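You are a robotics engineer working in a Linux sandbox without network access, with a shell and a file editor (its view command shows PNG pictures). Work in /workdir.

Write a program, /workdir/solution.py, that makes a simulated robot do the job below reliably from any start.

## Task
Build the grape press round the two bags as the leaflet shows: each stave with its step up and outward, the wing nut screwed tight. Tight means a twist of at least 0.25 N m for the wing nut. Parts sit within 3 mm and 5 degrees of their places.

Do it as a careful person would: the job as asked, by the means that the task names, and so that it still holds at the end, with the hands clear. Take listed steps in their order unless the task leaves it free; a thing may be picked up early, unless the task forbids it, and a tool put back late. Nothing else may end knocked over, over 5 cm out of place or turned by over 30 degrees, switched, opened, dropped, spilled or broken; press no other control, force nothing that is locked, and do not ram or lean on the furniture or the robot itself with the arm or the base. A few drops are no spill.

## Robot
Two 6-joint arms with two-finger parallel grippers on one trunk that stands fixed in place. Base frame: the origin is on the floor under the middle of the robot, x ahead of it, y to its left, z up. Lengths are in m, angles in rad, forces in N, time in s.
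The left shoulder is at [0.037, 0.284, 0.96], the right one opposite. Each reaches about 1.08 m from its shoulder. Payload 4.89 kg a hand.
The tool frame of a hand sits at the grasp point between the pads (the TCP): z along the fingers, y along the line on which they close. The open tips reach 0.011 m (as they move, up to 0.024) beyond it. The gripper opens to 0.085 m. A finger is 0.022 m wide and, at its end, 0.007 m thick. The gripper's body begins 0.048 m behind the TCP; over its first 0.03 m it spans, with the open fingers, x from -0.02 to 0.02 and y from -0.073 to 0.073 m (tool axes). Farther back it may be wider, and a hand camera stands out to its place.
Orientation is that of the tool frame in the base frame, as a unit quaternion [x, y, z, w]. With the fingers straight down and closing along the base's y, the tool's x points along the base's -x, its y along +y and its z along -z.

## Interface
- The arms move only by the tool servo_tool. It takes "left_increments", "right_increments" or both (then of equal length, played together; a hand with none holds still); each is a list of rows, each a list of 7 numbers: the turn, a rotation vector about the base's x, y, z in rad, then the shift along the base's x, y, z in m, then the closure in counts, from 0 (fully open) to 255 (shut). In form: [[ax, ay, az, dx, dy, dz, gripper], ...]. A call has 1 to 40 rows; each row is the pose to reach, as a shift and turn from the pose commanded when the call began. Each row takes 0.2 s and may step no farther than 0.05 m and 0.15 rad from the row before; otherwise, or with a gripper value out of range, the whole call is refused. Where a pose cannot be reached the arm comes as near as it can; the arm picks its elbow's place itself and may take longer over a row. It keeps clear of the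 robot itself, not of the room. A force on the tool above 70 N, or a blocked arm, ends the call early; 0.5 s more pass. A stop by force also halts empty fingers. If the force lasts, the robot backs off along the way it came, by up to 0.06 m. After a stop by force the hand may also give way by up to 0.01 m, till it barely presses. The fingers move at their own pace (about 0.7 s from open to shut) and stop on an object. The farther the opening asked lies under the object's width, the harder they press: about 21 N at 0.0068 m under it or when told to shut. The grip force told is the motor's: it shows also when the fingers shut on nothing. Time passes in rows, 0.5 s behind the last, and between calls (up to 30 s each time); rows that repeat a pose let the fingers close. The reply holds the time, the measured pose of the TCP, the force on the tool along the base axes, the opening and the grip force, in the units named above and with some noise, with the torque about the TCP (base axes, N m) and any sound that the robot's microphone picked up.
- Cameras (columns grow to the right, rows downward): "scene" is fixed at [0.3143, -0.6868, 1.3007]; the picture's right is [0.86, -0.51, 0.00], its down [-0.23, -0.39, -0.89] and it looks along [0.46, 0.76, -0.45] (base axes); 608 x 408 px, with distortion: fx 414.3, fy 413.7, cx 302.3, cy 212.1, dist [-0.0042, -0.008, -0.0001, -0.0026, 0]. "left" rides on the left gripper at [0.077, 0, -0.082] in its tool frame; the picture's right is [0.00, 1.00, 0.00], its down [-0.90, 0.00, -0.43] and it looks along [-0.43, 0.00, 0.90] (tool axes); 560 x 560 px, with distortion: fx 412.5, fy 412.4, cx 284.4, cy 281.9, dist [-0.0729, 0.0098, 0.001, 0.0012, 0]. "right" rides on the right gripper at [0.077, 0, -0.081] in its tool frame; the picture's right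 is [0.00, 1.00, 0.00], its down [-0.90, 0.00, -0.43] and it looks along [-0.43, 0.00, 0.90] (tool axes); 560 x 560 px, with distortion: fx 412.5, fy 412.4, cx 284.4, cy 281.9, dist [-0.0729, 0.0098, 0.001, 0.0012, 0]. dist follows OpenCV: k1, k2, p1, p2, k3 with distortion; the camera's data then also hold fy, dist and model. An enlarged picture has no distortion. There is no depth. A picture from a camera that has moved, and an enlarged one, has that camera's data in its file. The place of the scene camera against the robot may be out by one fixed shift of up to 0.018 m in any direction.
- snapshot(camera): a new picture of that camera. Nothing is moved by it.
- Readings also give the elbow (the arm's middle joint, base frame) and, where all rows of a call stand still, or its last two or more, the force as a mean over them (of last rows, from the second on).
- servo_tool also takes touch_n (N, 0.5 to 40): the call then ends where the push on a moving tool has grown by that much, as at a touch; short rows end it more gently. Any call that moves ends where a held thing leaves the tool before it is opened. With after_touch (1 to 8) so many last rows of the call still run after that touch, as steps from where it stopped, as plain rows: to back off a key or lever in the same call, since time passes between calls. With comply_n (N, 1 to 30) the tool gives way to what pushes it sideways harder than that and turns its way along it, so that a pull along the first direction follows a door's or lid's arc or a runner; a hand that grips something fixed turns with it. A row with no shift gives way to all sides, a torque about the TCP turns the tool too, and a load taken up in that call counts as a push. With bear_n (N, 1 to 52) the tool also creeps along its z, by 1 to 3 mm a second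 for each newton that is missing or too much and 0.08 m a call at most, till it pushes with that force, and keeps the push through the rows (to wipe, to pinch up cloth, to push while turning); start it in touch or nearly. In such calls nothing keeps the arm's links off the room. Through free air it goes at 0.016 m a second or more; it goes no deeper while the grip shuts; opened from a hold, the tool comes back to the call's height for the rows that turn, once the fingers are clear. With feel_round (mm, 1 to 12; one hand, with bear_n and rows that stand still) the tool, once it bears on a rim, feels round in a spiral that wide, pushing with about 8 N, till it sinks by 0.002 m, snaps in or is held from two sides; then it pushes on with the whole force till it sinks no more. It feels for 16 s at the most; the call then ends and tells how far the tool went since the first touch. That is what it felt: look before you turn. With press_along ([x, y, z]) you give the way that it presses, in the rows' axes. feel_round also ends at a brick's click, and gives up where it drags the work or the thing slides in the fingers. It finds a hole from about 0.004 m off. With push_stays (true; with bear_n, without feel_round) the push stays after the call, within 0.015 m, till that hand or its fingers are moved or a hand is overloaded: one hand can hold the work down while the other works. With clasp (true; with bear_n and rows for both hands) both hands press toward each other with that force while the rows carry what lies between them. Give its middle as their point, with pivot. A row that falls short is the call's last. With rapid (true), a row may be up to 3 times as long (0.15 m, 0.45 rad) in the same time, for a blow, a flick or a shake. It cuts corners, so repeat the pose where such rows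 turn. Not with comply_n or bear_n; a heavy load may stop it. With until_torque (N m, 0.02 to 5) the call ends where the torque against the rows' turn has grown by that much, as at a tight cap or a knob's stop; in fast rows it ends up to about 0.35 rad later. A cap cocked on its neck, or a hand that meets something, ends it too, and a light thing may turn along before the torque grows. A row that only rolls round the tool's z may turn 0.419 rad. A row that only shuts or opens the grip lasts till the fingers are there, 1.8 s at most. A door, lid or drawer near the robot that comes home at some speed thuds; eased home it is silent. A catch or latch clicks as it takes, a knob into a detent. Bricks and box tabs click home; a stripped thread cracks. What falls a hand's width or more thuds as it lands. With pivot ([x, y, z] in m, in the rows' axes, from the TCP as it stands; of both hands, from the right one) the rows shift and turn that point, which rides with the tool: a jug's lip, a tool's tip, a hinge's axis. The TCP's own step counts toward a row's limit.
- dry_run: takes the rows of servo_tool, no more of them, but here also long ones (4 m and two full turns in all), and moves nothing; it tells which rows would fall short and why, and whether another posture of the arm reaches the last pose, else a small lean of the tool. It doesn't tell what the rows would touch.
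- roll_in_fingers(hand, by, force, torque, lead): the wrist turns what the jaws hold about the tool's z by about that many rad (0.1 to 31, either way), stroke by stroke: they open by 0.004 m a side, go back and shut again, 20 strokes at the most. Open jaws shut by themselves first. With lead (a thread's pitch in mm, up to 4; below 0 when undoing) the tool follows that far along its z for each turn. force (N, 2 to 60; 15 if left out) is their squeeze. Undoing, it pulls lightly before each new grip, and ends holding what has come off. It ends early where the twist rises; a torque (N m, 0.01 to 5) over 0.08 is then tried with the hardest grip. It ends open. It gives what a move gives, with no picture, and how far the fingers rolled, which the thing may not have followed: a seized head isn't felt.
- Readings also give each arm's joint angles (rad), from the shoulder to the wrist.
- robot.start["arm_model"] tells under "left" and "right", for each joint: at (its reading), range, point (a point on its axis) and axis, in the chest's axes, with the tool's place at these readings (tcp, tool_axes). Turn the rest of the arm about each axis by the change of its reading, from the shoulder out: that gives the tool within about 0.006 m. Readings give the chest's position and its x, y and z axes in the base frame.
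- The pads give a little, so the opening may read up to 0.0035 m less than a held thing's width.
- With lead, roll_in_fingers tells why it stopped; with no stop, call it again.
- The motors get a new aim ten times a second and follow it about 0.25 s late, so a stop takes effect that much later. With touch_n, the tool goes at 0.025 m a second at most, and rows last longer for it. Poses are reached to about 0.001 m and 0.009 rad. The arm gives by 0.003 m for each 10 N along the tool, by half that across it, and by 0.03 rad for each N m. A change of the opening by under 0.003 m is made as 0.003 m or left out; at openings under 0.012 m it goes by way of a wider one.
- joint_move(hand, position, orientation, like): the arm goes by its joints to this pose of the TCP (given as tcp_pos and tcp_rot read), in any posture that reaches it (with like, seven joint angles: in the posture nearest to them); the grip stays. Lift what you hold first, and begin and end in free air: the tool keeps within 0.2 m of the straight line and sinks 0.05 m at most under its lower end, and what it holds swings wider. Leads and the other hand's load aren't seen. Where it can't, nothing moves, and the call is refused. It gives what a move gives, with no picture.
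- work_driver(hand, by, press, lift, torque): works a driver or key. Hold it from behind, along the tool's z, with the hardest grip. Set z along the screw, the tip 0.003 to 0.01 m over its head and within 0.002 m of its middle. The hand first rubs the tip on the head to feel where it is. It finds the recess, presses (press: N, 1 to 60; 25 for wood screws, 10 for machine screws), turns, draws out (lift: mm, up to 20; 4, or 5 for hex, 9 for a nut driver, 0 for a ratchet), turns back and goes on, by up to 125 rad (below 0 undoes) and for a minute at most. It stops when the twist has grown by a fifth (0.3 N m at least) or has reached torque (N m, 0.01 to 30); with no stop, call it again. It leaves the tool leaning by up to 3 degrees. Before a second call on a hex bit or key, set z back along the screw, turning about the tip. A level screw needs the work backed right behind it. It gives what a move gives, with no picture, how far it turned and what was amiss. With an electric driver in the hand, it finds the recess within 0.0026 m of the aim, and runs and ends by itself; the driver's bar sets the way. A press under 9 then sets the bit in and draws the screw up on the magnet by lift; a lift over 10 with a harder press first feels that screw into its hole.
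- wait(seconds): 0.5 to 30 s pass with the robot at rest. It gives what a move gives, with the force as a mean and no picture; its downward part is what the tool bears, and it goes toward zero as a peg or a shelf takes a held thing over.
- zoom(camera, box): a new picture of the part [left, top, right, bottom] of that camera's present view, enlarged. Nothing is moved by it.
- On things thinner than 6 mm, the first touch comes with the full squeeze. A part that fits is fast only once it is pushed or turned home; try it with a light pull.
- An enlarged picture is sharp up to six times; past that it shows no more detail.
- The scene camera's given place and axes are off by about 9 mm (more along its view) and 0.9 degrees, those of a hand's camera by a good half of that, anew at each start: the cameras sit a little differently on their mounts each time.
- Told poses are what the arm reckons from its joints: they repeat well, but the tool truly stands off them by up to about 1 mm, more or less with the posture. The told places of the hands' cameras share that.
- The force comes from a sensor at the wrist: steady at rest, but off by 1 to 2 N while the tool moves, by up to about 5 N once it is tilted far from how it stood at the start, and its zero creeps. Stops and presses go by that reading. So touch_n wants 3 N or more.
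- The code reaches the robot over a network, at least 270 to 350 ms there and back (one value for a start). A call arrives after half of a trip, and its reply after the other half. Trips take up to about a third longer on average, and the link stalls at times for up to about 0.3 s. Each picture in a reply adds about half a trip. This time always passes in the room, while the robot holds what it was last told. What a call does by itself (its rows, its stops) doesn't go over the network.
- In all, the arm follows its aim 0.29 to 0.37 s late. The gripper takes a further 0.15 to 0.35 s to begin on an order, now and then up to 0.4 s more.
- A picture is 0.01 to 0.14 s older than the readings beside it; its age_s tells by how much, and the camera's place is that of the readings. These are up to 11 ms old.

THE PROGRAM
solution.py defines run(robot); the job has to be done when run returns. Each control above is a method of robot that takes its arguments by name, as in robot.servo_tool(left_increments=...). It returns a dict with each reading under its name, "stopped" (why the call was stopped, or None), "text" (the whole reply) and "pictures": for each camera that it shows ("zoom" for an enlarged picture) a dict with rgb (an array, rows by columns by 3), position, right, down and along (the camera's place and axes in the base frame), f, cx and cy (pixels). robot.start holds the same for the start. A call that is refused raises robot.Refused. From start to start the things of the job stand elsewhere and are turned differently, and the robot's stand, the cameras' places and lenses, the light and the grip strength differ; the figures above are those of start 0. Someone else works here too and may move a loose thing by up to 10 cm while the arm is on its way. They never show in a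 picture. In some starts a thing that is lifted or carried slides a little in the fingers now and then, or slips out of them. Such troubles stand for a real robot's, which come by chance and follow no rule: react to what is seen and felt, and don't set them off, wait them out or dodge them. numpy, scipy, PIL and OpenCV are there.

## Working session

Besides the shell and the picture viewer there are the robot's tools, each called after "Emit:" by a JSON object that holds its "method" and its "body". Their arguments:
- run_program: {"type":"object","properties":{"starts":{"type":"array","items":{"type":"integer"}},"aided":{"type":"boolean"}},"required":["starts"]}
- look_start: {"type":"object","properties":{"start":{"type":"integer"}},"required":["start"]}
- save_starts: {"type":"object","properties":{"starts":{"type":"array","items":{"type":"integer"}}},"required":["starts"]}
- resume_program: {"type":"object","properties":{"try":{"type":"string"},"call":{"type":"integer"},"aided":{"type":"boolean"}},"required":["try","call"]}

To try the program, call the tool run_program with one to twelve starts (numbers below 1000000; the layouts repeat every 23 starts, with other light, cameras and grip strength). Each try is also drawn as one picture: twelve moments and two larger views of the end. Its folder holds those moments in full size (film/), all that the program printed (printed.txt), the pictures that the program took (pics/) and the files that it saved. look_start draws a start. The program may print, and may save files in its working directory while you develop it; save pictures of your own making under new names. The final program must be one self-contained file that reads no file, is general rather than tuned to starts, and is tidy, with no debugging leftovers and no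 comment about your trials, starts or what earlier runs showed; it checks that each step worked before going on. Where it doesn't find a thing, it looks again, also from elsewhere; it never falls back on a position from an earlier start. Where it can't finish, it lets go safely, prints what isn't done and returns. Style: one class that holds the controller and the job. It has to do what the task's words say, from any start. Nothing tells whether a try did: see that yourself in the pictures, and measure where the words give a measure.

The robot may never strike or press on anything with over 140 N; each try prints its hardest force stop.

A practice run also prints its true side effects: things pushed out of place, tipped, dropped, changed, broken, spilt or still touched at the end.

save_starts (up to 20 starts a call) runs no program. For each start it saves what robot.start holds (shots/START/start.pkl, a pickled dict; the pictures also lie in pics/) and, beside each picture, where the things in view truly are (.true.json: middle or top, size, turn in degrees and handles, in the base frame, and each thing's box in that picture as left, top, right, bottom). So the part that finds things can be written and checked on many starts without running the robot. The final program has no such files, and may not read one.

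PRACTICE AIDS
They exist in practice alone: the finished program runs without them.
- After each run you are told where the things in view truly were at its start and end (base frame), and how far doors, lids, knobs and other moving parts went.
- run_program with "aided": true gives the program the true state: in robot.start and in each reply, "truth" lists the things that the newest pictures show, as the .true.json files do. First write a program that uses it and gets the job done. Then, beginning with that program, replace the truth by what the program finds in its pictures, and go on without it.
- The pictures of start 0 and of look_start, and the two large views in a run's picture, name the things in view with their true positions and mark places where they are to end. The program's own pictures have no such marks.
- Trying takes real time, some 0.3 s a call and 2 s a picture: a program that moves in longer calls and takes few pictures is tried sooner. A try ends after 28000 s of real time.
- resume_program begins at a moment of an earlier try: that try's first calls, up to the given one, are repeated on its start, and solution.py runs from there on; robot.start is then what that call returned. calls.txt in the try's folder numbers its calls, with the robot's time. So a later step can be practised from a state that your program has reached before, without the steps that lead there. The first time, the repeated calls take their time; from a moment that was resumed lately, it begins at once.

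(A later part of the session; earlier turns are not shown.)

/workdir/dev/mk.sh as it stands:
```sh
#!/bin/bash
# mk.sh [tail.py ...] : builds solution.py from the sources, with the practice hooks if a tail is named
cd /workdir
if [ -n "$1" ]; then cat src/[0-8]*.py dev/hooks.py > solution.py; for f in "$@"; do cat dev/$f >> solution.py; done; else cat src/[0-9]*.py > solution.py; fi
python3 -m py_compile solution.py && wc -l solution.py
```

```bash
cd /workdir; cat src/45_strays* src/50_planning*
```

```text
    # ------------------------------------------------------------------ finding what has fallen

    def evidence(self, view, kind):
        """Three maps of a view: where it has a kind's colour that no known thing accounts for, where it has
        another colour, and how high the known things there are. The floor counts for nothing, the leaflet for less."""
        likeness = self.colours(view)[COLOUR[kind]]
        alike, tops = np.zeros(likeness.shape, np.uint8), np.zeros(likeness.shape)
        known = [(thing.kind, thing.pose) for thing in self.things] + [("tie", bag.pose) for bag in self.every("bag")]
        for other, T in [("press", self.press[view.hand])] + known:
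            for piece in self.pieces(other, T):
                mask = self.render(view, [piece])
                tops = np.maximum(tops, mask * piece[:, 2].max())
                alike |= mask * (COLOUR[other] == COLOUR[kind])
        camera, pixels = self.camera(view), np.dstack(np.indices(tops.shape)[::-1])
        rays = np.dstack([(pixels - view.middle) / view.focus, np.ones(tops.shape)]) @ camera[:3, :3].T
        ahead = camera[0, 3] + rays[..., 0] * (camera[2, 3] - TABLE) / np.maximum(-rays[..., 2], 1e-3)
        counts = np.select([ahead < TABLE_EDGE, ahead < LEAFLET, ahead < AREA[1] + 0.05], [0, 1, 0.6]) * ~view.hidden
        new = likeness * (1 - cv2.dilate(alike, np.ones((5, 5), np.uint8)))
        return np.dstack([new * counts, (1 - likeness) * ~view.hidden, tops]).astype(np.float32)

    def skin(self, kind, count):
        """Points spread evenly over a part's faces, and the normals there."""
        faces = np.vstack([piece[ConvexHull(piece).simplices] for piece in self.shapes[kind]])
        normals = np.cross(faces[:, 1] - faces[:, 0], faces[:, 2] - faces[:, 0])
        areas = norm(normals, axis=1)
        picks = self.random.choice(len(faces), count, p=areas / areas.sum())
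        shares = self.random.dirichlet(np.ones(3), count)
        return (shares[..., None] * faces[picks]).sum(axis=1), normals[picks] / areas[picks, None]

    def guesses(self, views, kind, area, step):
        """Poses, however tilted, at which a part would cover unexplained patches of its colour; the best first."""
        middle = self.middle(kind, np.eye(4))
        skin, normals = self.skin(kind, 200)
        maps = [self.evidence(view, kind) for view in views]

        def gain(view, image, points):
            new, other, tops = np.moveaxis(self.sample(image, self.project(view, points)), -1, 0)
            return new - other * (points[..., 2] > tops)

        def score(turns, spots):
            points = (skin - middle) @ turns.as_matrix().transpose(0, 2, 1) + spots[:, None]
            foot = points[..., 2].min(axis=1) - TABLE
            total = -np.where(foot < 0, -100 * foot, foot)
            for view, image in zip(views, maps):
                sight = turns.inv().apply(view.told[:3, 3] - spots)
                facing = abs(sight @ normals.T) / norm(sight, axis=1, keepdims=True)
                total += 2 * (facing * gain(view, image, points)).mean(axis=1)
            return total

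        cells = np.vstack([self.table_grid(area, step, height) for height in np.arange(0.005, 0.13, 1.5 * step)])
        weights = sum(gain(view, image, cells) for view, image in zip(views, maps)).clip(0).ravel().astype(float) ** 3 + 1e-9
        spots = self.random.choice(cells.reshape(-1, 3), 3000, p=weights / weights.sum())
        turns = Rotation.from_quat(self.random.normal(size=(len(spots), 4)))
        scores = score(turns, spots)
        for count, size in ((600, 1), (300, 0.6), (150, 0.35), (80, 0.2), (40, 0.1)):
            best = np.argsort(-scores)[:count]
            turns, spots, scores = turns[best], spots[best], scores[best]
            for _ in range(30):
                jolt = self.random.normal(size=(count, 6)) * size * (self.random.random((count, 6)) < 0.5)
                tried = Rotation.from_rotvec(0.4 * jolt[:, 3:]) * turns, spots + 0.01 * jolt[:, :3]
                gained = score(*tried)
                better = (gained > scores)[:, None]
                turns = Rotation.from_quat(np.where(better, tried[0].as_quat(), turns.as_quat()))
                spots, scores = np.where(better, tried[1], spots), np.maximum(gained, scores)
        return [self.pose(spots[k], turn=turns[k].as_rotvec()) @ self.pose(-middle)
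                for k in np.argsort(-scores) if scores[k] > 0.15]

    def settled(self, kind, T):
        """The pose, made exact where the part evidently lies with a face on the table."""
        corners = np.vstack(self.pieces(kind, T))
        hull, middle = ConvexHull(corners), self.middle(kind, T)
        sides = np.diff(corners[hull.simplices], axis=1)
        areas = norm(np.cross(sides[:, 0], sides[:, 1]), axis=1) * (hull.equations[:, 2] < -0.995)
        if corners[:, 2].min() > TABLE + 0.003 or not areas.any():
            return T
        normal = hull.equations[np.argmax(areas), :3]
        T = self.pose(middle, turn=np.cross(normal, (0, 0, -1))) @ self.pose(-middle) @ T
        return self.above(T, TABLE - np.vstack(self.pieces(kind, T))[:, 2].min())

    def tied(self, views, T, others=()):
        """How clearly the views show a bag's tie where this pose has it; below zero if they show none there."""
        knot, score = self.put(T, self.surface(self.shapes["tie"][0], 0.002)), 0.0
        others = [ConvexHull(piece).equations for piece in others]
        for view in views:
            sight, pixels = view.told[:3, 3] - knot[0], self.project(view, knot)
            seen = self.in_sight(view, pixels) & self.uncovered(view, knot, others)
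            score += max(0, T[:3, 2] @ sight / norm(sight)) * np.mean(seen * (self.sample(self.colours(view)["wood"], pixels) - 0.1))
        return score

    def buried(self, kind, T):
        """Whether a part in this pose would lie largely within other parts."""
        skin = self.put(T, self.skin(kind, 200)[0])
        solids = [ConvexHull(piece).equations for thing in self.things if thing.kind != "rack"
                  for piece in self.pieces(thing.kind, thing.pose)]
        depths = [(skin @ planes[:, :3].T + planes[:, 3]).max(axis=1) for planes in solids]
        return bool(depths) and np.mean(np.min(depths, axis=0) < -0.003) > 0.15

    def stray_pose(self, views, kind, spot):
        """The pose of a stray part that these views show near a spot, and its support."""
        others = self.surroundings(views[0].hand, spot, radius=0.2)
        middle = self.pose(self.middle(kind, np.eye(4)))

        def best_of(starts):
            fits = [self.fit(views, kind, T, (0.005,) * 3 + (0.15,) * 3, (10, 6, 3, 2, 2), others) for T in starts]
            return max(((T, 0.0 if self.buried(kind, T) else support) for T, support in fits), key=lambda fit: fit[1])

        def turned(T, count):
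            return [T @ middle @ self.pose(turn=(flip, 0, 0)) @ self.pose(yaw=k * 2 * np.pi / count) @ inv(middle)
                    for flip in (0, np.pi) for k in range(count)]

        starts = []
        for T in self.guesses(views, kind, (spot[0] - 0.08, spot[0] + 0.08, spot[1] - 0.08, spot[1] + 0.08), 0.004):
            if not any(self.near(T @ middle, other @ middle, 0.008, 0.35) for other in starts):
                starts.append(T)
        if not starts:
            return None, 0.0
        T, _ = best_of(starts[:5])
        T, _ = best_of(turned(T, 8))
        T, support = best_of(turned(T, 2))
        if kind == "bag":
            T, support = max((best_of([end]) for end in turned(T, 1)), key=lambda fit: self.tied(views, fit[0], others))
        return self.settled(kind, T), support

    def close_views(self, spot):
        """Views of a spot from above and from four sides."""
        hand = min(HANDS, key=lambda hand: norm(spot - self.shoulder[hand]))
        heading, views = self.posture(hand, self.tool_pose(spot))[2], []
        self.opening[hand] = OPEN
        for yaw, back in ((-2.2, 0.08), (-0.8, 0.1), (0, -0.03), (0.8, 0.1), (2.2, 0.08)):
            self.go(hand, self.facing(spot, heading + yaw, TRAVEL + 0.02, back))
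            views.append(self.look(hand))
        return views

    def hunt(self, views, kind, spot=None):
        """Looks closely for the missing parts of a kind: at a given spot, then wherever the views hint at one."""
        spots, tried = [] if spot is None else [spot], []
        while self.missing(kind) and len(tried) < 3:
            spots = spots or [self.middle(kind, T) for T in self.guesses(views, kind, AREA, 0.008)]
            spots = [spot for spot in spots if all(norm((spot - other)[:2]) > 0.04 for other in tried)]
            if not spots:
                break
            T, support = self.stray_pose(self.close_views(spots[0]), kind, spots[0])
            if support > 0.4 and norm((self.middle(kind, T) - spots[0])[:2]) > 0.04:
                T, support = self.stray_pose(self.close_views(self.middle(kind, T)), kind, self.middle(kind, T))
            if support > SURE:
                self.things.append(Record(kind=kind, pose=T, placed=False))
            else:
                tried.append(spots[0])
            spots = []

    def look_round(self, lost=None, views=None):
        """Brings the list of things up to date, looking from other places too while one is missing.

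        A part that was lost, and that seems to stand just as before, is looked at from close by.
        """
        self.forget(lost)
        for shift in SHIFTS:
            views = views or self.survey(shift)
            self.review(views)
            self.find_parts(views)
            for part in self.loose(lost.kind) if lost else ():
                if norm(self.middle(part.kind, part.pose) - self.middle(lost.kind, lost.pose)) < 0.008:
                    self.forget(part)
            for kind in [kind for kind in COUNT if kind != "rack"]:
                self.hunt(views, kind, self.middle(kind, lost.pose) if lost and lost.kind == kind else None)
            if not any(map(self.missing, COUNT)):
                break
            views = None

    # ------------------------------------------------------------------ planning grips

    @staticmethod
    def bites(kind, upright):
        """Where the pads may take a part.

        Each is a point between the pads, the line along which they close, the width there and how far below
        the point the tips go (all in mm), and a cost.
        """
        along_x, along_y, along_z = np.eye(3)
        radial = [np.array((np.cos(angle), np.sin(angle), 0)) for angle in np.radians(np.arange(360))]
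        if kind == "bag" and upright:
            widths = {y: np.sqrt(50 ** 2 - max(abs(y) - 11, 0) ** 2) - 9 for y in (0, -22, 22, -24, 24)}
            return [((9 + width / 2, y, z), along_x, width, 12, abs(y) / 6 + extra)
                    for y, width in widths.items() for z, extra in ((40, 0), (48, 1), (56, 2.5))]
        if kind == "bag":
            return [((x, 0, 34), along_z, 68, 9.5, 0) for x in (18.5, 40.5)] + [((29.5, 0, 34), along_x, 41, 12, 0)]
        if kind == "stave":
            return [((-2, 0, 94), along_x, 6, 8.5, 0)] * upright + [
                ((0, 0, z), line, width, depth, cost + 2 * (depth < 9)) for line, width in ((along_x, 10), (along_y, 25))
                for z, cost in ((70, 4), (54, 5), (38, 7), (96, 6)) if width > 10 or z < 84
                for depth in ((9,) if upright else (9, 3.2))]
        if kind == "hoop":
            return [((0, y, 9), along_x, 11.6, 7.5, abs(y) / 4 - 20) for y in (-80, 80, -83, 83)] + [
                (65.5 * radial[angle] + (0, 0, 9), radial[angle], 4, 7.5, 3)
                for angle in (0, 30, 55, 125, 150, 180, 210, 235, 305, 330)]
        if kind == "board":
            return [((x, 0, 21), along_y, 60, 7.5, abs(x - 24) / 5) for x in (24, 20)] + [
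                ((24, y, 21), along_x, 12, 7.5, abs(y) / 12) for y in (0, -18, 18, -20, 20)] + [
                ((31, 0, 6), along_x, 44.6, 7.5, 3), ((45, 0, 5.8), along_z, 11.6, 6, 3),
                ((12.5, 0, 5.8), along_z, 11.6, 3.7, 4)] * (not upright)
        if kind == "block":
            return [((0, 0, 20), line, 58, 11, 0) for line in radial[:180:30]]
        return [((0, 0, 17), along_x, 28, 10, 0), ((0, 0, 22), along_y, 58, 10, 4)] + [
            ((0, y, 16.5), along_z, 33, 10, 4) for y in (-17, 17)]

    def holds(self, part, rough=False):
        """Ways to take a part as it lies, as tool poses in the part's frame.

        The tool may lean about the line on which it closes. A slant of that line itself lengthens the reach.
        The pads then bring a thin part in line with them, but leave a wide one as it stands: that is a rough grip.
        Where one finger has to go under the part, the hand comes down short of it and then moves in.
        """
        holds, middle = [], self.middle(part.kind, part.pose)
        upright = bool(part.pose[2, 2] > 0.85)
        for point, line, width, depth, cost in self.bites(part.kind, upright):
            point, line = self.put(part.pose, np.divide(point, 1000)), part.pose[:3, :3] @ line
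            width, depth = width / 1000, min(depth / 1000, point[2] - TABLE - 0.0015)
            if abs(line[2]) > 0.87:
                continue
            before = self.pose((0, 0, -2 * depth - 0.005)) if abs(line[2]) > 0.6 else np.eye(4)
            for closing in (line, -line):
                frame, level = self.pose(point), np.cross(closing, (0, 0, -1)) / norm(line[:2])
                frame[:3, :3] = np.c_[level, closing, np.cross(level, closing)]
                out_of_sight = 100 * max(0, (frame[:3, 3] - middle) @ level - 0.02)
                slants = SLANTS + (-0.35, 0.35) * (not upright)
                for slant in slants if part.kind != "stave" and (rough or width < 0.02) else (0,):
                    short = 0 if part.kind == "bag" else (width / 2 + 0.016) * abs(slant)
                    if 2 * depth - short - width / 2 * abs(slant) < 0.006:
                        continue
                    for lean in LEANS:
                        beyond = (depth - short - 0.011 * abs(np.sin(lean))) / np.cos(lean)
                        leant = self.pose(turn=(0, lean, 0)) @ self.pose((0, 0, beyond - self.tip(width)))
                        approach = inv(part.pose) @ frame @ self.pose(turn=(slant, 0, 0)) @ leant
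                        holds.append(Record(bite=inv(part.pose) @ frame, width=width, slant=abs(slant), approach=approach,
                                            grip=approach if width > 0.02 else inv(part.pose) @ frame @ leant,
                                            cost=cost + out_of_sight + (slant / 0.06) ** 2, before=before, taking=None))
        return [hold for hold in holds if not any(self.near(part.pose @ hold.approach, T, 0.04, 0.5) for T in self.failed)]

    def strain(self, hand, T):
        """A cost for tool poses that lean or come near the arm's limits; infinite beyond them."""
        stretch, roll, _ = self.posture(hand, self.above(T, 0.04))
        lean = np.arccos(np.clip(-T[..., 2, 2], -1, 1))
        cost = (lean / 0.4) ** 2 + (roll / 2.6) ** 4 + np.exp((stretch - FULL_REACH) / 0.015) + stretch
        return np.where((stretch < FULL_REACH) & (abs(roll) < FULL_ROLL) & (lean < STEEPEST), cost, np.inf)

    def options(self, part, places, holds):
        """Grips that are in reach both where the part lies and at one of these places; the cheapest first."""
        if not holds:
            return []
        approaches = part.pose @ np.array([hold.approach for hold in holds])
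        grips, costs = np.array([hold.grip for hold in holds]), np.array([hold.cost for hold in holds])
        options = []
        for hand in HANDS:
            taking = costs + self.strain(hand, approaches)
            for place in places:
                total = taking + self.strain(hand, self.press[hand] @ place @ grips)
                options += [(total[k], hand, k, place) for k in np.flatnonzero(np.isfinite(total))]
        return sorted(options, key=lambda option: option[0])

    def clearance(self, T, opening, walls):
        """How close the hand comes to things at this pose."""
        key = round(opening, 3)
        if key not in self.clouds:
            self.clouds[key] = np.vstack([self.surface(piece, 0.003 if piece[:, 2].max() > -0.08 else 0.01)
                                          for piece in self.hand_shape(key)])
        points = self.put(T, self.clouds[key])
        return self.room(points, walls) if points[:, 2].min() > TABLE + 0.0008 else -1

    def cramp(self, T, opening, walls):
        """A cost for want of room; infinite if there is too little."""
        room = self.clearance(T, opening, walls)
        return np.inf if room < 0.0012 else (max(0.006 - room, 0) / 0.003) ** 2

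    def taking(self, part, hold, walls, others):
        """A cost for want of room round a grip, and the opening to come with. The shut pads must meet nothing else."""
        T = part.pose @ hold.approach
        cost, opening = min((self.cramp(T @ hold.before, opening, walls) + extra, opening)
                            for opening, extra in ((min(hold.width + 0.02, OPEN), 0), (hold.width + 0.012, 0.5)))
        free = cost < np.inf and all(self.clearance(T, width, others) > 0.001 for width in (hold.width, opening))
        return (cost if free else np.inf), opening

    def plan(self, part, places, holds=None):
        """The best way for one hand to bring a part to one of these places, or None."""
        holds = self.holds(part) if holds is None else holds
        best, tested = Record(cost=np.inf), 0
        options = self.options(part, places, holds)
        near_part = self.walls(self.surroundings("left", part.pose[:3, 3], radius=0.4))
        beside_part = self.walls(self.surroundings("left", self.middle(part.kind, part.pose), part, 0.08))
        near_place = self.walls(self.surroundings("left", (self.press["left"] @ places[0])[:3, 3], part, 0.4))
        for cost, hand, k, place in options:
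            if cost >= best.cost or tested > 600:
                break
            hold = holds[k]
            hold.taking = hold.taking or self.taking(part, hold, near_part, beside_part)
            cost += hold.taking[0]
            if cost < best.cost:
                goal = self.press[hand] @ place @ hold.grip
                cost += self.cramp(goal, hold.width + RELEASE, near_place)
                if not (self.arm_clear(hand, part.pose @ hold.approach, near_part) and self.arm_clear(hand, goal, near_place)):
                    cost += 30
                tested += 1
            if cost < best.cost:
                best = Record(cost=cost, part=part, hand=hand, hold=hold, opening=hold.taking[1], place=place,
                              final=True, tipped=False)
        return best if best.cost < np.inf else None

    def stations(self, part, rests=None, zone=(0, 0.92)):
        """Free spots on the table, the handiest first, each with the poses in which a part can be set down there."""
        rests = rests or [self.pose(yaw=yaw) for yaw in np.arange(8) * np.pi / 4]
        rests = [self.pose(-self.middle(part.kind, T)) @ T for T in rests]
        rests = [self.above(T, -np.vstack(self.pieces(part.kind, T))[:, 2].min()) for T in rests]
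        radius = norm(np.vstack(self.pieces(part.kind, rests[0]))[:, :2], axis=1).max()
        disc = np.pad(np.vstack([self.arc(r, 36) for r in np.linspace(0, radius, 5)]), ((0, 0), (0, 1)))
        walls = self.walls(self.surroundings("left", self.press["left"][:3, 3], part, 1.0))
        area = (max(zone[0], TABLE_EDGE + 0.025 + radius), zone[1], -0.56, 0.59)
        spots = [spot for spot in self.table_grid(area, 0.03, 0).reshape(-1, 3) if self.room(disc + spot, walls) > 0.03]
        handy = (part.pose[:3, 3] + 2 * self.press["left"][:3, 3]) / 3 - (0.12, 0, 0)
        spots.sort(key=lambda spot: norm(spot - handy) + 2 * max(0, TIPPING[0] - spot[0]))
        return [[inv(self.press["left"]) @ self.pose(spot) @ T for T in rests] for spot in spots]

    def detour(self, part, onward, rests=None, stride=1):
        """A plan that sets the part down, upright or in one of these ways, at a station where onward() has a plan for it."""
        lying, holds = part.pose, self.holds(part, rough=True)
        for station in self.stations(part, rests)[:40:stride]:
            plan = self.plan(part, station, holds)
            if plan:
                part.pose = self.press[plan.hand] @ plan.place
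                then, part.pose = onward(), lying
                if then:
                    plan.cost, plan.final = plan.cost + then.cost + 1, False
                    return plan

    def by_station(self, part, places):
        """A plan that stands the part at a station, to go on from there to one of these places; or None."""
        return self.detour(part, lambda: self.plan(part, places))

    def on_edge(self, part, grip, opening):
        """The least tilt at which a hand with this grip can set a part down, and some poses with that tilt."""
        corners = np.vstack(self.shapes[part.kind])
        fingers = self.put(grip, np.vstack(self.hand_shape(opening)))
        for tilt in np.arange(0, np.pi, 0.04):
            T = self.pose(turn=(0, tilt, 0)) @ self.pose(yaw=-np.arctan2(grip[1, 2], grip[0, 2]))
            if -T[2] @ grip[:, 2] > np.cos(STEEPEST - 0.02) and min(fingers @ T[2, :3]) > min(corners @ T[2, :3]) + 0.002:
                break
        return tilt, [self.pose(yaw=yaw) @ T for yaw in (0, -0.5, 0.5)]

    def tumble(self, part):
        """A plan that stands a part on its edge, as nearly upright as may be, to sink back on its foot; or None."""
        choices = []
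        for hold in self.holds(part, rough=True):
            tilt, rests = self.on_edge(part, hold.grip, hold.width + 0.02 * hold.slant + RELEASE)
            strain = min(self.strain(hand, part.pose @ hold.approach) for hand in HANDS)
            if tilt < 1.5 and strain < np.inf:
                choices.append((strain + 60 * tilt, hold, rests))
        walls = self.walls(self.surroundings("left", part.pose[:3, 3], part, 0.28))
        for _, hold, rests in sorted(choices, key=lambda choice: choice[0]):
            if self.cramp(part.pose @ hold.approach, hold.width + 0.012, walls) < np.inf:
                for station in self.stations(part, rests, TIPPING):
                    plan = self.plan(part, station, [hold])
                    if plan:
                        plan.final, plan.tipped = False, True
                        return plan

    def rescue(self, part, places):
        """A plan for a part that has fallen or sits badly, or None.

        A stave may first have to be laid with its top toward the robot, another part to be moved to free space.
        """
        plan = self.plan(part, places) or self.by_station(part, places)
        if part.kind == "stave":
            flat = [self.pose(yaw=yaw) @ self.pose(turn=(0, -np.pi / 2, 0)) @ self.pose(yaw=roll)
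                    for yaw in (-0.8, 0.8) for roll in np.arange(4) * np.pi / 2]
            return plan or self.detour(part, lambda: self.by_station(part, places), flat)
        plan = plan or self.tumble(part)
        for yaw in (0, 0.8, -0.8, 1.6, -1.6, 2.4, -2.4, np.pi):
            plan = plan or self.detour(part, lambda: self.tumble(part), [self.pose(yaw=yaw) @ part.pose], 10)
        return plan

    def slack(self, hand):
        """The opening at which the fingers let go of what they hold."""
        return min(max(self.held[hand].hold.width, self.width[hand], 0.008) + RELEASE, OPEN)

    def lands(self, hand, place):
        """Whether the hand can set the part down at this place, as the part really sits in it."""
        held = self.held[hand]
        T = self.press[hand] @ place @ inv(held.seat)
        walls = self.walls(self.surroundings(hand, T[:3, 3], held.part, 0.28))
        return self.reaches(hand, self.above(T, 0.02)) and self.clearance(T, self.slack(hand), walls) > -0.001

    def retreat(self, plan):
        """A plan that brings the part in the hand to a station, upright or else on its edge; or None."""
        hand, part = plan.hand, plan.part
        _, tilted = self.on_edge(part, inv(self.held[hand].seat), self.slack(hand))
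        for station in self.stations(part) + self.stations(part, tilted, TIPPING):
            for place in sorted(station, key=lambda T: norm(self.turn_of(inv(T) @ plan.place))):
                if self.lands(hand, place):
                    return Record(part=part, hand=hand, place=place, final=False, tipped=place[2, 2] < 0.999)

    def way_free(self, part):
        """A hand, a pose in which its shut fingers bear on a hemmed-in part, and a shift toward free space; or None."""
        middle = self.middle(part.kind, part.pose)
        walls = self.walls(self.surroundings("left", middle, part, 0.4))
        points = np.vstack([self.surface(piece, 0.005) for piece in self.pieces(part.kind, part.pose)])
        shadow = points * (1, 1, 0)
        shifts = [np.r_[xy, 0] for length in (0.03, 0.06) for xy in self.arc(length, 24)]
        least = min(self.room(shadow, walls), 0.004) - 0.002
        shifts = [shift for shift in shifts if min(TABLE_EDGE + 0.08, middle[0]) < (middle + shift)[0] < max(middle[0], 0.92)
                  and all(self.room(shadow + share * shift, walls) > least for share in (0.25, 0.5))]
        shifts.sort(key=lambda shift: 0.005 * self.random.normal() - self.room(shadow + shift, walls)
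                    - 0.2 * norm(shift) + 0.5 * max(0, (middle + shift)[0] - 0.88))
        for shift in shifts[:12]:
            best = (np.inf,)
            for spot in self.random.choice(points, 150):
                top = points[norm((points - spot)[:, :2], axis=1) < 0.008, 2].max()
                T = self.tool_pose((*spot[:2], top), self.random.uniform(-2, 2), self.random.normal(0, 0.2, 2))
                T = T @ self.pose((0, 0, -self.tip(0)))
                cost, hand = min((self.strain(hand, T) + 200 * norm((spot - middle)[:2]), hand) for hand in HANDS)
                way = [self.pose(share * shift) @ T for share in (0, 0.5, 1)]
                if cost < best[0] and all(self.clearance(G, 0, walls) > 0.003 and self.arm_clear(hand, G, walls) for G in way):
                    best = cost, hand, T, shift
            if best[0] < np.inf:
                return best[1:]
```

```bash
cd /workdir; cat src/60_handling* src/70_job* src/90_run*
```

```text
    # ------------------------------------------------------------------ taking and setting down

    def feel_to(self, hand, goals, step=0.005, touch=6):
        """Moves slowly through these poses; ends early at a touch."""
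        return self.play({hand: self.way(hand, goals, step)}, touch_n=touch)

    def let_go(self, hand, opening, rise=0.045, back=0.0):
        """Opens the fingers and draws them up, after drawing them back on the level by so much."""
        T, self.held[hand] = self.tool[hand], None
        out = self.pose(-back * T[:3, 2] * (1, 1, 0.05)) @ T
        way = self.way(hand, [out], 0.005) + self.way(hand, [self.above(out, rise)], 0.012, start=out)
        self.play({hand: [opening, opening] + way})

    def holding(self, hand):
        hold = self.held[hand] and self.held[hand].hold
        return hold and max(hold.width - 0.0055, 0.0007) < self.width[hand] < hold.width + 0.0035 + 0.04 * hold.slant

    def way_out(self, hand, part):
        """The level shift that a part needs, before it is lifted, to come out from under the press's bowl or spout."""
        points = np.vstack([self.surface(piece, 0.006) for piece in self.pieces(part.kind, part.pose)])
        points = points[points[:, 2] < TABLE + FLOOR - 0.004]
        outward = (self.middle(part.kind, part.pose) - self.press[hand][:3, 3]) * (1, 1, 0)
        bowl = self.walls(self.pieces("press", self.press[hand])[:4])
        others = self.walls(self.surroundings(hand, part.pose[:3, 3], part, with_press=False))
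        if len(points) and self.room(points, bowl) < 0.003:
            for distance in np.arange(0.004, 0.05, 0.004):
                for turn in (0, 0.5, -0.5, 1, -1):
                    shift = self.put(self.pose(yaw=turn), outward) * distance / norm(outward)
                    if self.room(points + shift, bowl + others) > 0.005:
                        return shift
        return np.zeros(3)

    def inward(self, hand, T):
        """The pose, moved in from the table's edge on the level, as far as there is room for the hand and its load."""
        held = self.held[hand]
        points = np.vstack([self.surface(piece, 0.006) for piece in self.pieces(held.part.kind, held.seat)])
        walls = self.walls(self.surroundings(hand, T[:3, 3], held.part, 0.5))

        def free(G):
            room = min(self.room(self.put(G, points), walls), self.clearance(G, self.width[hand], walls))
            return (G[0, 3] < MID_TABLE and room > min(0.012, 0.4 * norm((G - T)[:3, 3]))
                    and self.reaches(hand, self.above(G, SAG)) and self.arm_clear(hand, G, walls))

        ends = [T]
        for step in self.arc(0.01, 8, 1.2):
            ends += takewhile(free, (self.pose((*(k * step), 0)) @ T for k in range(1, 26)))
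        return max(ends, key=lambda G: G[0, 3] - 0.2 * norm((G - T)[:3, 3]))

    @staticmethod
    def likenesses(kind):
        """The turns in which a part looks much the same, though only the first is right."""
        return (0, np.pi) if kind == "stave" else (0,)

    def take(self, plan):
        """Looks at the part once more from close by, grips it and lifts it."""
        hand, part, hold = plan.hand, plan.part, plan.hold
        top = np.vstack(self.pieces(part.kind, part.pose))[:, 2].max()
        self.opening[hand] = plan.opening
        if not self.go(hand, self.raised(hand, part.pose @ hold.approach, max(top + 0.03, TABLE + 0.08))):
            return False
        view = self.look(hand)
        fits = [self.best_fit([view], part.kind, part.pose, (turn,), part, 0.004, (16, 10, 6, 3, 2))
                for turn in self.likenesses(part.kind)]
        pose, support = fits[0]
        shift, part.pose = norm(self.middle(part.kind, pose) - self.middle(part.kind, part.pose)), pose
        if support < max(0.45, fits[-1][1] - 0.15) or shift > 0.006:
            return False
        goal = pose @ hold.approach
        self.feel_to(hand, [self.raised(hand, goal @ hold.before, top + 0.012), goal @ hold.before, goal])
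        if norm(self.tool[hand][:3, 3] - goal[:3, 3]) < 0.004:
            self.play({hand: [0.0]})
        # The pads centre the part and bring it in line; along them it stays as it was.
        missed = inv(goal) @ self.tool[hand]
        missed = self.pose(missed[:3, 3] * (1, 0, 1), turn=self.turn_of(missed) * (0, 1, 0))
        self.held[hand] = Record(part=part, hold=hold, seat=inv(hold.grip @ missed))
        if self.opening[hand] or not self.holding(hand):
            self.failed += [goal] * self.astray(part)
            self.let_go(hand, plan.opening)
            return False
        aside = self.pose(self.way_out(hand, part)) @ self.tool[hand]
        if not np.allclose(aside, self.tool[hand]):
            self.feel_to(hand, [self.above(self.tool[hand], 0.005), self.above(aside, 0.005)], touch=12)
        if self.holding(hand):
            lifted = self.above(self.tool[hand], 0.03)
            onward = [self.above(T, SAG) for T in (lifted, self.inward(hand, lifted))]
            self.play({hand: self.way(hand, [lifted], 0.008) + self.way(hand, onward, 0.02, start=lifted)})
        if not self.holding(hand):
            self.let_go(hand, plan.opening)
        return self.held[hand] is not None

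    def sight_held(self, hand, view):
        """Sees how the part sits in the fingers: it may have slid along the pads, or swung between them."""
        held = self.held[hand]
        kind, T = held.part.kind, view.tool @ held.seat
        frame = view.tool.copy()
        frame[:3, 3] = (T @ held.hold.bite)[:3, 3]
        firm = np.array((0.0015, 0.001, 0.002, 0.01 + held.hold.slant / 4, 0.04, 0.015))
        loose = firm * (3.5 if held.hold.width > 0.02 else (3.5, 1, 3.5, 1, 3.5, 1))

        def refit(slide, swing):
            start = self.above(frame @ self.pose(turn=(0, swing, 0)) @ inv(frame) @ T, -slide)
            return self.fit([view], kind, start, loose, (24, 16, 10, 5, 3, 2), frame=frame)

        best = self.fit([view], kind, T, firm, (16, 10, 5, 3, 2), frame=frame)
        for slides, swings in (((0, 0.01), (0, 0.15, -0.15)), ((0.02, 0.03), (0, 0.2, -0.2)),
                               ((0, 0.01), (0.35, -0.35, 0.55, -0.55, 0.75, -0.75))):
            if best[1] < 0.7:
                fits = [refit(slide, swing) for slide in slides for swing in swings]
                best = max([best] + [fit for fit in fits if fit[1] > best[1] + 0.15], key=lambda fit: fit[1])
        if best[1] > 0.4:
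            held.seat = inv(view.tool) @ best[0]
        return best[1]

    def sight_press(self, hand, view):
        """The press's pose as this view has it, which spares a held part the errors of the camera and the arm."""
        held = self.held[hand]
        others = self.surroundings(hand, self.press[hand][:3, 3], held and held.part, 0.2, with_press=False)
        others += self.pieces(held.part.kind, view.tool @ held.seat) if held else []
        T, support = self.fit([view], "press", self.press[hand], (0.001, 0.001, 1e-5, 1e-5, 1e-5, 0.002), (4, 2, 1.5), others)
        return T if support > 0.4 else self.press[hand]

    def insert(self, plan):
        """Brings the held part to its place and lowers it into its guides, or to its station. Tells whether it's down."""
        hand, place, kind = plan.hand, plan.place, plan.part.kind
        held, press = self.held[hand], self.press[hand]
        entry = ENTRY[kind] - place[2, 3] if plan.final else 0.005

        def goal(height, aside=(0, 0)):
            return self.above(press @ place @ self.pose((*aside, 0)) @ inv(held.seat), height)

        if not self.go(hand, self.raised(hand, goal(entry + 0.02))):
            return False
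        for count, aside in enumerate(SEARCH * (0.0012 if kind == "stave" else 0.002)):
            if not self.holding(hand):
                break
            seen = self.sight_held(hand, self.look(hand)) > 0.4
            if count > 1 and not seen or not self.lands(hand, place):
                break
            self.feel_to(hand, [self.raised(hand, goal(entry + 0.02)), goal(entry + 0.005)])
            if not self.holding(hand):
                break
            if plan.final:
                press = self.sight_press(hand, self.look(hand))
            within = goal(max(entry - 0.004, 0), aside)
            self.play({hand: self.way(hand, [goal(entry + 0.003, aside), within], 0.002)
                       + self.way(hand, [goal(-0.002)], 0.005, start=within)}, touch_n=8)
            if self.holding(hand) and (self.tool[hand][2, 3] - goal(0)[2, 3] < 0.005 or not plan.final):
                plan.part.pose = press @ place
                return True
            self.feel_to(hand, [self.above(self.tool[hand], 0.004), goal(entry + 0.005)], touch=25)
            self.play({hand: self.way(hand, [self.raised(hand, goal(entry + 0.02))], 0.012)})
        return False

    def release(self, hand, tipped=False):
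        """Lets the held part go. One that stands on its edge is stroked toward its foot by the upper finger."""
        self.let_go(hand, self.slack(hand), back=0.07 * tipped)

    def put_back(self, hand):
        """Lowers the held part where it was taken, till it touches, and lets it go."""
        goal = self.held[hand].part.pose @ inv(self.held[hand].seat)
        self.go(hand, self.raised(hand, goal))
        self.feel_to(hand, [self.above(goal, -0.002)])
        self.release(hand)

    def dislodge(self, part):
        """Bears lightly on a hemmed-in part with the shut fingers, and draws it toward free space."""
        way = self.way_free(part)
        if way:
            hand, T, shift = way
            self.opening[hand] = 0.0
            if self.go(hand, self.raised(hand, T)):
                self.feel_to(hand, [self.above(T, -0.004)], touch=4)
                self.play({hand: self.way(hand, [self.pose(shift) @ self.tool[hand]], 0.003)}, bear_n=10)
                self.let_go(hand, 0.0)

    def seated(self, views, part):
        """The pose in which these views show a part that was just put in, its support, and whether it is right."""
        others = self.surroundings(views[0].hand, part.pose[:3, 3], part)
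        middle = self.pose(self.middle(part.kind, np.eye(4)))
        fits = [self.fit(views, part.kind, part.pose @ self.pose(yaw=yaw), (0.002, 0.002, 0.001, 0.02, 0.02, 0.05), (6, 4, 2), others)
                for yaw in self.likenesses(part.kind)]
        T, support = fits[-1] if fits[-1][1] > fits[0][1] + 0.12 else fits[0]
        return T, support, support > 0.5 and self.near(T @ middle, part.pose @ middle, 0.003, 0.08)

    def inspect(self, hand, part):
        """Looks whether a part sits in its place, from all round if in doubt. Tells whether it was seen."""
        part.placed = self.seated([self.look(hand)], part)[2]
        if not part.placed:
            T, support, part.placed = self.seated(self.close_views(part.pose[:3, 3]), part)
            if not part.placed:
                part.pose = T
                return support > 0.7
        return True

    # ------------------------------------------------------------------ the wing nut

    def twist(self, hand):
        """The torque with which the nut resists being screwed down."""
        return self.reading[hand + "_wrist_torque"][2]

    def turning(self, hand, step):
        """Poses that turn the held nut clockwise about the spindle, as far as the wrist and one call go."""
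        axis = self.pose(self.tool[hand][:3, 3] if self.tool[hand][2, 2] < -0.9999 else self.press[hand][:3, 3])
        poses = [axis @ self.pose(yaw=-k * step) @ inv(axis) @ self.tool[hand] for k in range(1, 36)]
        return list(takewhile(lambda T: self.reaches(hand, T) and self.posture(hand, T)[1] > -2.75, poses))

    def snug(self, hand):
        """Turns on in small steps, feeling the twist at rest after each. Tells whether it has become enough."""
        for count in range(20):
            poses = self.turning(hand, 0.02)
            if not poses or not self.holding(hand) or count > 5 and self.twist(hand) < 0.4 * TWIST:
                break
            self.play({hand: poses[:1] * 4})
            if self.twist(hand) > 1.5 * TWIST:
                return True
        return False

    def regrip(self, hand, nut):
        """Opens round the wings, turns back, looks where the nut is and takes its hub again."""
        hub = self.pose((0, 0, 0.007 + self.tip(0.028))) @ self.tool_pose((0, 0, 0), np.pi / 2)

        def grip():
            grips = [nut.pose @ self.pose(yaw=yaw) @ hub for yaw in (0, np.pi)]
            return max(grips, key=lambda T: self.posture(hand, T)[1] if self.reaches(hand, T) else -np.inf)

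        if self.held[hand]:
            T, self.held[hand] = self.tool[hand] @ self.held[hand].seat, None
            nut.pose = self.pose((*nut.pose[:2, 3], T[2, 3]), self.yaw_of(T))
        self.play({hand: [0.072]})
        self.play({hand: self.way(hand, [grip()], 0.005, 0.3)}, rapid=True)
        view, spread = self.look(hand), (0.0005, 0.0005, 0.003, 1e-5, 1e-5, 0.3)
        T, support = max((self.fit([view], "nut", nut.pose @ self.pose(yaw=yaw), spread, (24, 16, 10, 5, 3, 2))
                          for yaw in np.arange(6) * np.pi / 6), key=lambda fit: fit[1])
        if support > 0.4:
            nut.pose = T
            self.play({hand: self.way(hand, [grip()], 0.005) + [0.0]})
            self.held[hand] = Record(part=nut, hold=Record(width=0.028, slant=0), seat=inv(self.tool[hand]) @ T)

    def tighten(self, hand):
        """Screws the held nut down, stroke by stroke. Tells whether it lies on the block with the twist asked for."""
        nut, tight = self.held[hand].part, False
        for _ in range(60):
            gap = nut.pose[2, 3] - TABLE - BLOCK_TOP
            poses = self.turning(hand, 0.14 if gap > 0.0015 else 0.04) if self.holding(hand) else []
            if len(poses) < 3:
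                self.regrip(hand, nut)
            elif self.play({hand: poses}, bear_n=3, until_torque=0.6 * TWIST) and self.snug(hand):
                tight = gap < 0.004
                break
        self.let_go(hand, 0.072)
        return tight

    # ------------------------------------------------------------------ the job

    def in_press(self, part):
        return norm((self.middle(part.kind, part.pose) - self.press["left"][:3, 3])[:2]) < SOCKET_RADIUS + 0.015

    def astray(self, part):
        return bool(part.pose[2, 2] < 0.995 or self.in_press(part))

    def loose(self, kind):
        return [part for part in self.every(kind) if not part.placed]

    def choose(self, kind, places):
        """The part and the plan for the first of these places, leaving parts that suit the later ones.

        What has fallen or sits badly comes first, as it may be in the way.
        """
        for part in filter(self.astray, self.loose(kind)):
            plan = self.rescue(part, places[0])
            if plan or self.in_press(part):
                return plan
        parts = [part for part in self.loose(kind) if not self.astray(part)]
        holds = [self.holds(part) for part in parts]
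        costs = np.full((len(parts), len(places)), 50.0)
        for i, part in enumerate(parts):
            crowding = 2 * np.exp((0.1 - norm((part.pose - self.press["left"])[:2, 3])) / 0.04)
            for j, alike in enumerate(places):
                options = self.options(part, alike, holds[i])
                costs[i, j] = (options[0][0] if options else 50) + crowding * j
        totals = []
        for i in range(len(parts)):
            rest = np.delete(costs, i, axis=0)[:, 1:]
            totals.append(costs[i, 0] + rest[linear_sum_assignment(rest)].sum())
        plans = []
        for way_round in (self.plan, self.by_station):
            for i in np.argsort(totals):
                plans += filter(None, [way_round(parts[i], places[0])])
                if plans and plans[-1].cost < 10:
                    return plans[-1]
        return min(plans, key=lambda plan: plan.cost, default=None)

    def deliver(self, plan):
        """Brings the part in the hand to its place or, where it won't go in, to a station.

        Tells whether it's known where the part then is. The nut stays in the hand, to be screwed down.
        """
        hand, part = plan.hand, plan.part
        down = self.insert(plan)
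        if not down and self.holding(hand):
            plan = self.retreat(plan)
            down = plan and self.insert(plan)
        if not self.holding(hand):
            self.let_go(hand, OPEN, 0)
            return False
        if not down:
            self.put_back(hand)
            return False
        if plan.final and part.kind == "nut":
            part.placed = True
            return True
        self.release(hand, plan.tipped)
        return self.inspect(hand, part) if plan.final else not plan.tipped

    def install(self, kind, places):
        """Puts a part at the first of these places; where something is amiss, it looks round and begins anew."""
        self.failed, searches = [], 0
        for count in range(TRIES):
            searches += not self.loose(kind)
            if searches > SEARCHES:
                break
            plan = self.choose(kind, places)
            if not plan:
                stuck = [part for part in self.loose(kind) if self.astray(part) or count and kind != "stave"]
                part = max(stuck, key=self.astray, default=None)
                if part:
                    self.dislodge(part)
                self.look_round(part)
            elif not (self.take(plan) and self.deliver(plan)):
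                self.look_round(plan.part)
            elif plan.part.placed:
                return True
        return False

    def steps(self):
        """The leaflet's steps: a kind of part and its places in the press, each with the poses that are alike."""
        def sides(height):
            return [self.pose((0, 0, height), yaw) for yaw in (0, np.pi)]

        def any_turn(height):
            return [self.pose((0, 0, height), yaw) for yaw in np.arange(6) * np.pi / 3]

        sockets = [self.pose(yaw=(k - 3) * np.pi / 6) @ self.pose((SOCKET_RADIUS, 0, FLOOR)) for k in range(12)]
        off_rib = self.pose((0.0006, 0, 0))
        return [("bag", [[T @ off_rib] for T in sides(FLOOR)]), ("stave", [[T] for T in sockets]),
                ("hoop", [sides(STEP_TOP)]), ("board", [[T] for T in sides(BAG_TOP)]),
                ("block", [any_turn(BATTEN_TOP)]), ("nut", [any_turn(THREAD_TOP)])]

    def prepare(self):
        """Finds the press and the parts."""
        for shift in SHIFTS:
            views = self.survey(shift)
            first = [self.view_of(hand, self.robot.start["pictures"][hand]) for hand in HANDS]
            for hand in HANDS:
                self.balance([view for view in first + views if view.hand == hand])
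            if self.find_press(first + views):
                self.look_round(views=views)
                return True
        return False

    def build(self):
        """Does the job, and tells what of it is left undone."""
        todo, tight = [(kind, places[k:]) for kind, places in self.steps() for k in range(len(places))], False
        try:
            found = self.prepare()
            while found and todo and self.install(*todo[0]):
                del todo[0]
            tight = not todo and self.tighten(next(filter(self.held.get, HANDS)))
        except self.robot.Refused as refusal:
            print("The robot refused a move:", refusal)
        for hand in filter(self.held.get, HANDS):
            if self.held[hand].part.placed:
                self.release(hand)
            else:
                self.put_back(hand)
        self.withdraw()
        kinds = [kind for kind, _ in todo]
        left = [f"{kinds.count(kind)} x {kind}" for kind in dict.fromkeys(kinds)] + ["tightening the wing nut"]
        print("The press is built and the wing nut is tight." if tight else "Not done: " + ", ".join(left))


def run(robot):
    GrapePress(robot).build()
```

```bash
cd /workdir/dev; (OMP_NUM_THREADS=1 python3 mock.py 0 1 2 3 4 5 6 > /tmp/mock_a.txt 2>&1 &) ; OMP_NUM_THREADS=1 timeout 560 python3 mock.py 7 8 10 11 13 14 18 19 > /tmp/mock_b.txt 2>&1; tail -c 2500 /tmp/mock_a.txt; echo ------; tail -c 2500 /tmp/mock_b.txt
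```

```text
The press is built and the wing nut is tight.
start 0 sim 739 s calls 311 real 36 s in press 19
The press is built and the wing nut is tight.
start 1 sim 737 s calls 311 real 44 s in press 19
The press is built and the wing nut is tight.
start 2 sim 734 s calls 311 real 59 s in press 19
The press is built and the wing nut is tight.
start 3 sim 733 s calls 307 real 60 s in press 19
The press is built and the wing nut is tight.
start 4 sim 779 s calls 333 real 66 s in press 19
The press is built and the wing nut is tight.
start 5 sim 740 s calls 311 real 61 s in press 19
The press is built and the wing nut is tight.
start 6 sim 748 s calls 314 real 62 s in press 19
------
The press is built and the wing nut is tight.
start 7 sim 746 s calls 312 real 37 s in press 19
The press is built and the wing nut is tight.
start 8 sim 805 s calls 335 real 52 s in press 19
The press is built and the wing nut is tight.
start 10 sim 771 s calls 322 real 61 s in press 19
The press is built and the wing nut is tight.
start 11 sim 778 s calls 325 real 64 s in press 19
The press is built and the wing nut is tight.
start 13 sim 745 s calls 313 real 58 s in press 19
The press is built and the wing nut is tight.
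start 14 sim 772 s calls 323 real 69 s in press 19
The press is built and the wing nut is tight.
start 18 sim 779 s calls 324 real 63 s in press 19
The press is built and the wing nut is tight.
start 19 sim 759 s calls 317 real 64 s in press 19
```

```bash
cd /workdir; cat dev/t_job.py; cat dev/hooks.py | head -120; dev/mk.sh t_job.py; rm -rf /tmp/src_020; cp -r src /tmp/src_020
```

```text
def run(robot):
    g = Dev(robot); g.build(); g.robot.snapshot(camera='scene')

import pickle, time, re
np.set_printoptions(precision=1, suppress=True, linewidth=190)
LOG = open('log.txt', 'w', buffering=1)
def log(*a): print(*a, file=LOG)
def six(T): return 'd%s r%s' % (np.round(T[:3, 3] * 1000, 1), np.round(np.degrees(GrapePress.turn_of(T)), 1))
class Spy:
    def __init__(s, robot): s.r, s.start, s.Refused, s.n = robot, robot.start, robot.Refused, 0
    def __getattr__(s, name):
        def call(**k):
            s.n += 1
            s.last = getattr(s.r, name)(**k); return s.last
        return call
class Dev(GrapePress):
    shots = 0
    def __init__(self, robot, d=None):
        if d is None: GrapePress.__init__(self, Spy(robot)); return
        self.robot, self.shapes, self.tool, self.width, self.clouds = Spy(robot), self.part_shapes(), {}, {}, {}
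        self.failed = []; self.random = np.random.default_rng(0); self.restore(d); self.shoulder = d['shoulder']; self.note(robot.wait(seconds=0.5))
    def state(self): return dict(err=self.mount_error, press=self.press, grey=self.grey, things=self.things, held=self.held, opening=self.opening, calibrated=self.calibrated, mount=self.mount, shoulder=self.shoulder)
    def restore(self, d):
        self.mount_error, self.press, self.grey, self.things, self.held, self.opening, self.calibrated, self.mount = (d[k] for k in 'err press grey things held opening calibrated mount'.split())
    def view_of(self, hand, picture):
        v = GrapePress.view_of(self, hand, picture)
        v.n = self.robot.n if self.robot.n else -1 - Dev.shots; Dev.shots += 1
        pickle.dump(dict(hand=hand, pic=picture, truth=getattr(self.robot, '__dict__').get('last', {}).get('truth'), width=self.width[hand], **self.state()), open('v%03d.pkl' % v.n, 'wb'))
        return v
    def play(self, ways, **o):
        last = {h: [g for g in w if not np.isscalar(g)][-1:] for h, w in ways.items()}
        out = GrapePress.play(self, ways, **o); r = self.reading
        for h, g in last.items():
            log('  #%d %.1fs' % (self.robot.n, r['time_s']), h[0], o or '', 'z%.1f' % (self.tool[h][2, 3] * 1000 - 740),
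                'miss %s %s' % (np.round((self.tool[h] - g[0])[:3, 3] * 1000, 1), np.round(np.degrees(self.turn_of(self.tool[h] @ inv(g[0]))), 1)) if g else '',
                'F', np.round(r[h + '_wrist_force'], 1), 'T', np.round(np.array(r[h + '_wrist_torque']) * 100), 'w%.1f' % (r[h + '_width'] * 1000), out or '',
                *[l for l in r['text'].split('\n') if re.search('sound|hear|thud|click|crack|short', l)])
        return out
    def take(self, p):
        pickle.dump(self.state(), open('s%03d.pkl' % self.robot.n, 'wb'))
        G = p.part.pose @ p.hold.approach
        log('TAKE #%d' % self.robot.n, p.part.kind, np.round(p.part.pose[:2, 3] * 1000), p.hand, 'cost %.1f' % p.cost, 'bite', np.round(p.hold.bite[:3, 3] * 1000), 'lean %.0f slant %.0f' % (np.degrees(np.arccos(min(1, -G[2, 2]))), np.degrees(np.arcsin(G[2, 1]))), 'to', six(p.place))
        before = p.part.pose; ok = GrapePress.take(self, p)
        log('  took', ok, 'moved', six(inv(before) @ p.part.pose), 'support %.2f' % self.sup)
        return ok
    def best_fit(self, *a, **k):
        T, self.sup = GrapePress.best_fit(self, *a, **k); return T, self.sup
    def sight_held(self, hand, view):
        h = self.held[hand]; B = h.seat @ h.hold.bite; old = h.seat; s = GrapePress.sight_held(self, hand, view)
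        F = self.pose(B[:3, 3])
        log('  held v%d' % view.n, six(inv(F) @ h.seat @ inv(old) @ F), 'origin', np.round((h.seat - old)[:3, 3] * 1000, 1), 'support %.2f' % s); return s
    def sight_press(self, hand, view):
        T = GrapePress.sight_press(self, hand, view); log('  press v%d' % view.n, six(inv(self.press[hand]) @ T)); return T
    def fit(self, *a, **k):
        self.last_fit = GrapePress.fit(self, *a, **k); return self.last_fit
    def seated(self, views, part):
        T, s, ok = GrapePress.seated(self, views, part); M = self.pose(self.middle(part.kind, np.eye(4)))
        log('  seated %.2f' % s, six(inv(part.pose @ M) @ T @ M), ok)
        if not ok: log('NOTE not seated v%d' % views[0].n)
        return T, s, ok
    def way_free(self, part):
        w = GrapePress.way_free(self, part)
        log('NOTE drag #%d' % self.robot.n, part.kind, np.round(self.middle(part.kind, part.pose) * 1000 - (0, 0, 740)), w and np.round(w[2][:2] * 1000)); return w
    def regrip(self, hand, nut):
        GrapePress.regrip(self, hand, nut); log('  nut %.2f' % self.last_fit[1], six(inv(self.press[hand]) @ nut.pose), 'roll %.2f' % self.posture(hand, self.tool[hand])[1])
    def tighten(self, hand):
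        pickle.dump(self.state(), open('s%03d.pkl' % self.robot.n, 'wb'))
        ok = GrapePress.tighten(self, hand); log('TIGHT', ok, getattr(self, 'twists', '')); return ok
    def twist(self, hand):
        t = GrapePress.twist(self, hand); self.twists = (getattr(self, 'twists', []) + [t])[-6:]; return t
    def find_parts(self, views):
        before = ''.join(str(len(self.every(k))) for k in COUNT)
        GrapePress.find_parts(self, views); log('FOUND #%d' % self.robot.n, {k: len(self.every(k)) for k in COUNT}, 'kept', before)
    def stray_pose(self, views, kind, spot):
        T, s = GrapePress.stray_pose(self, views, kind, spot)
        log('NOTE stray', kind, [v.n for v in views], '%.2f' % s, *(() if T is None else (np.round(self.middle(kind, T) * 1000 - (0, 0, 740)), np.round(T[2, :3] * 100)))); return T, s
1652 solution.py
```

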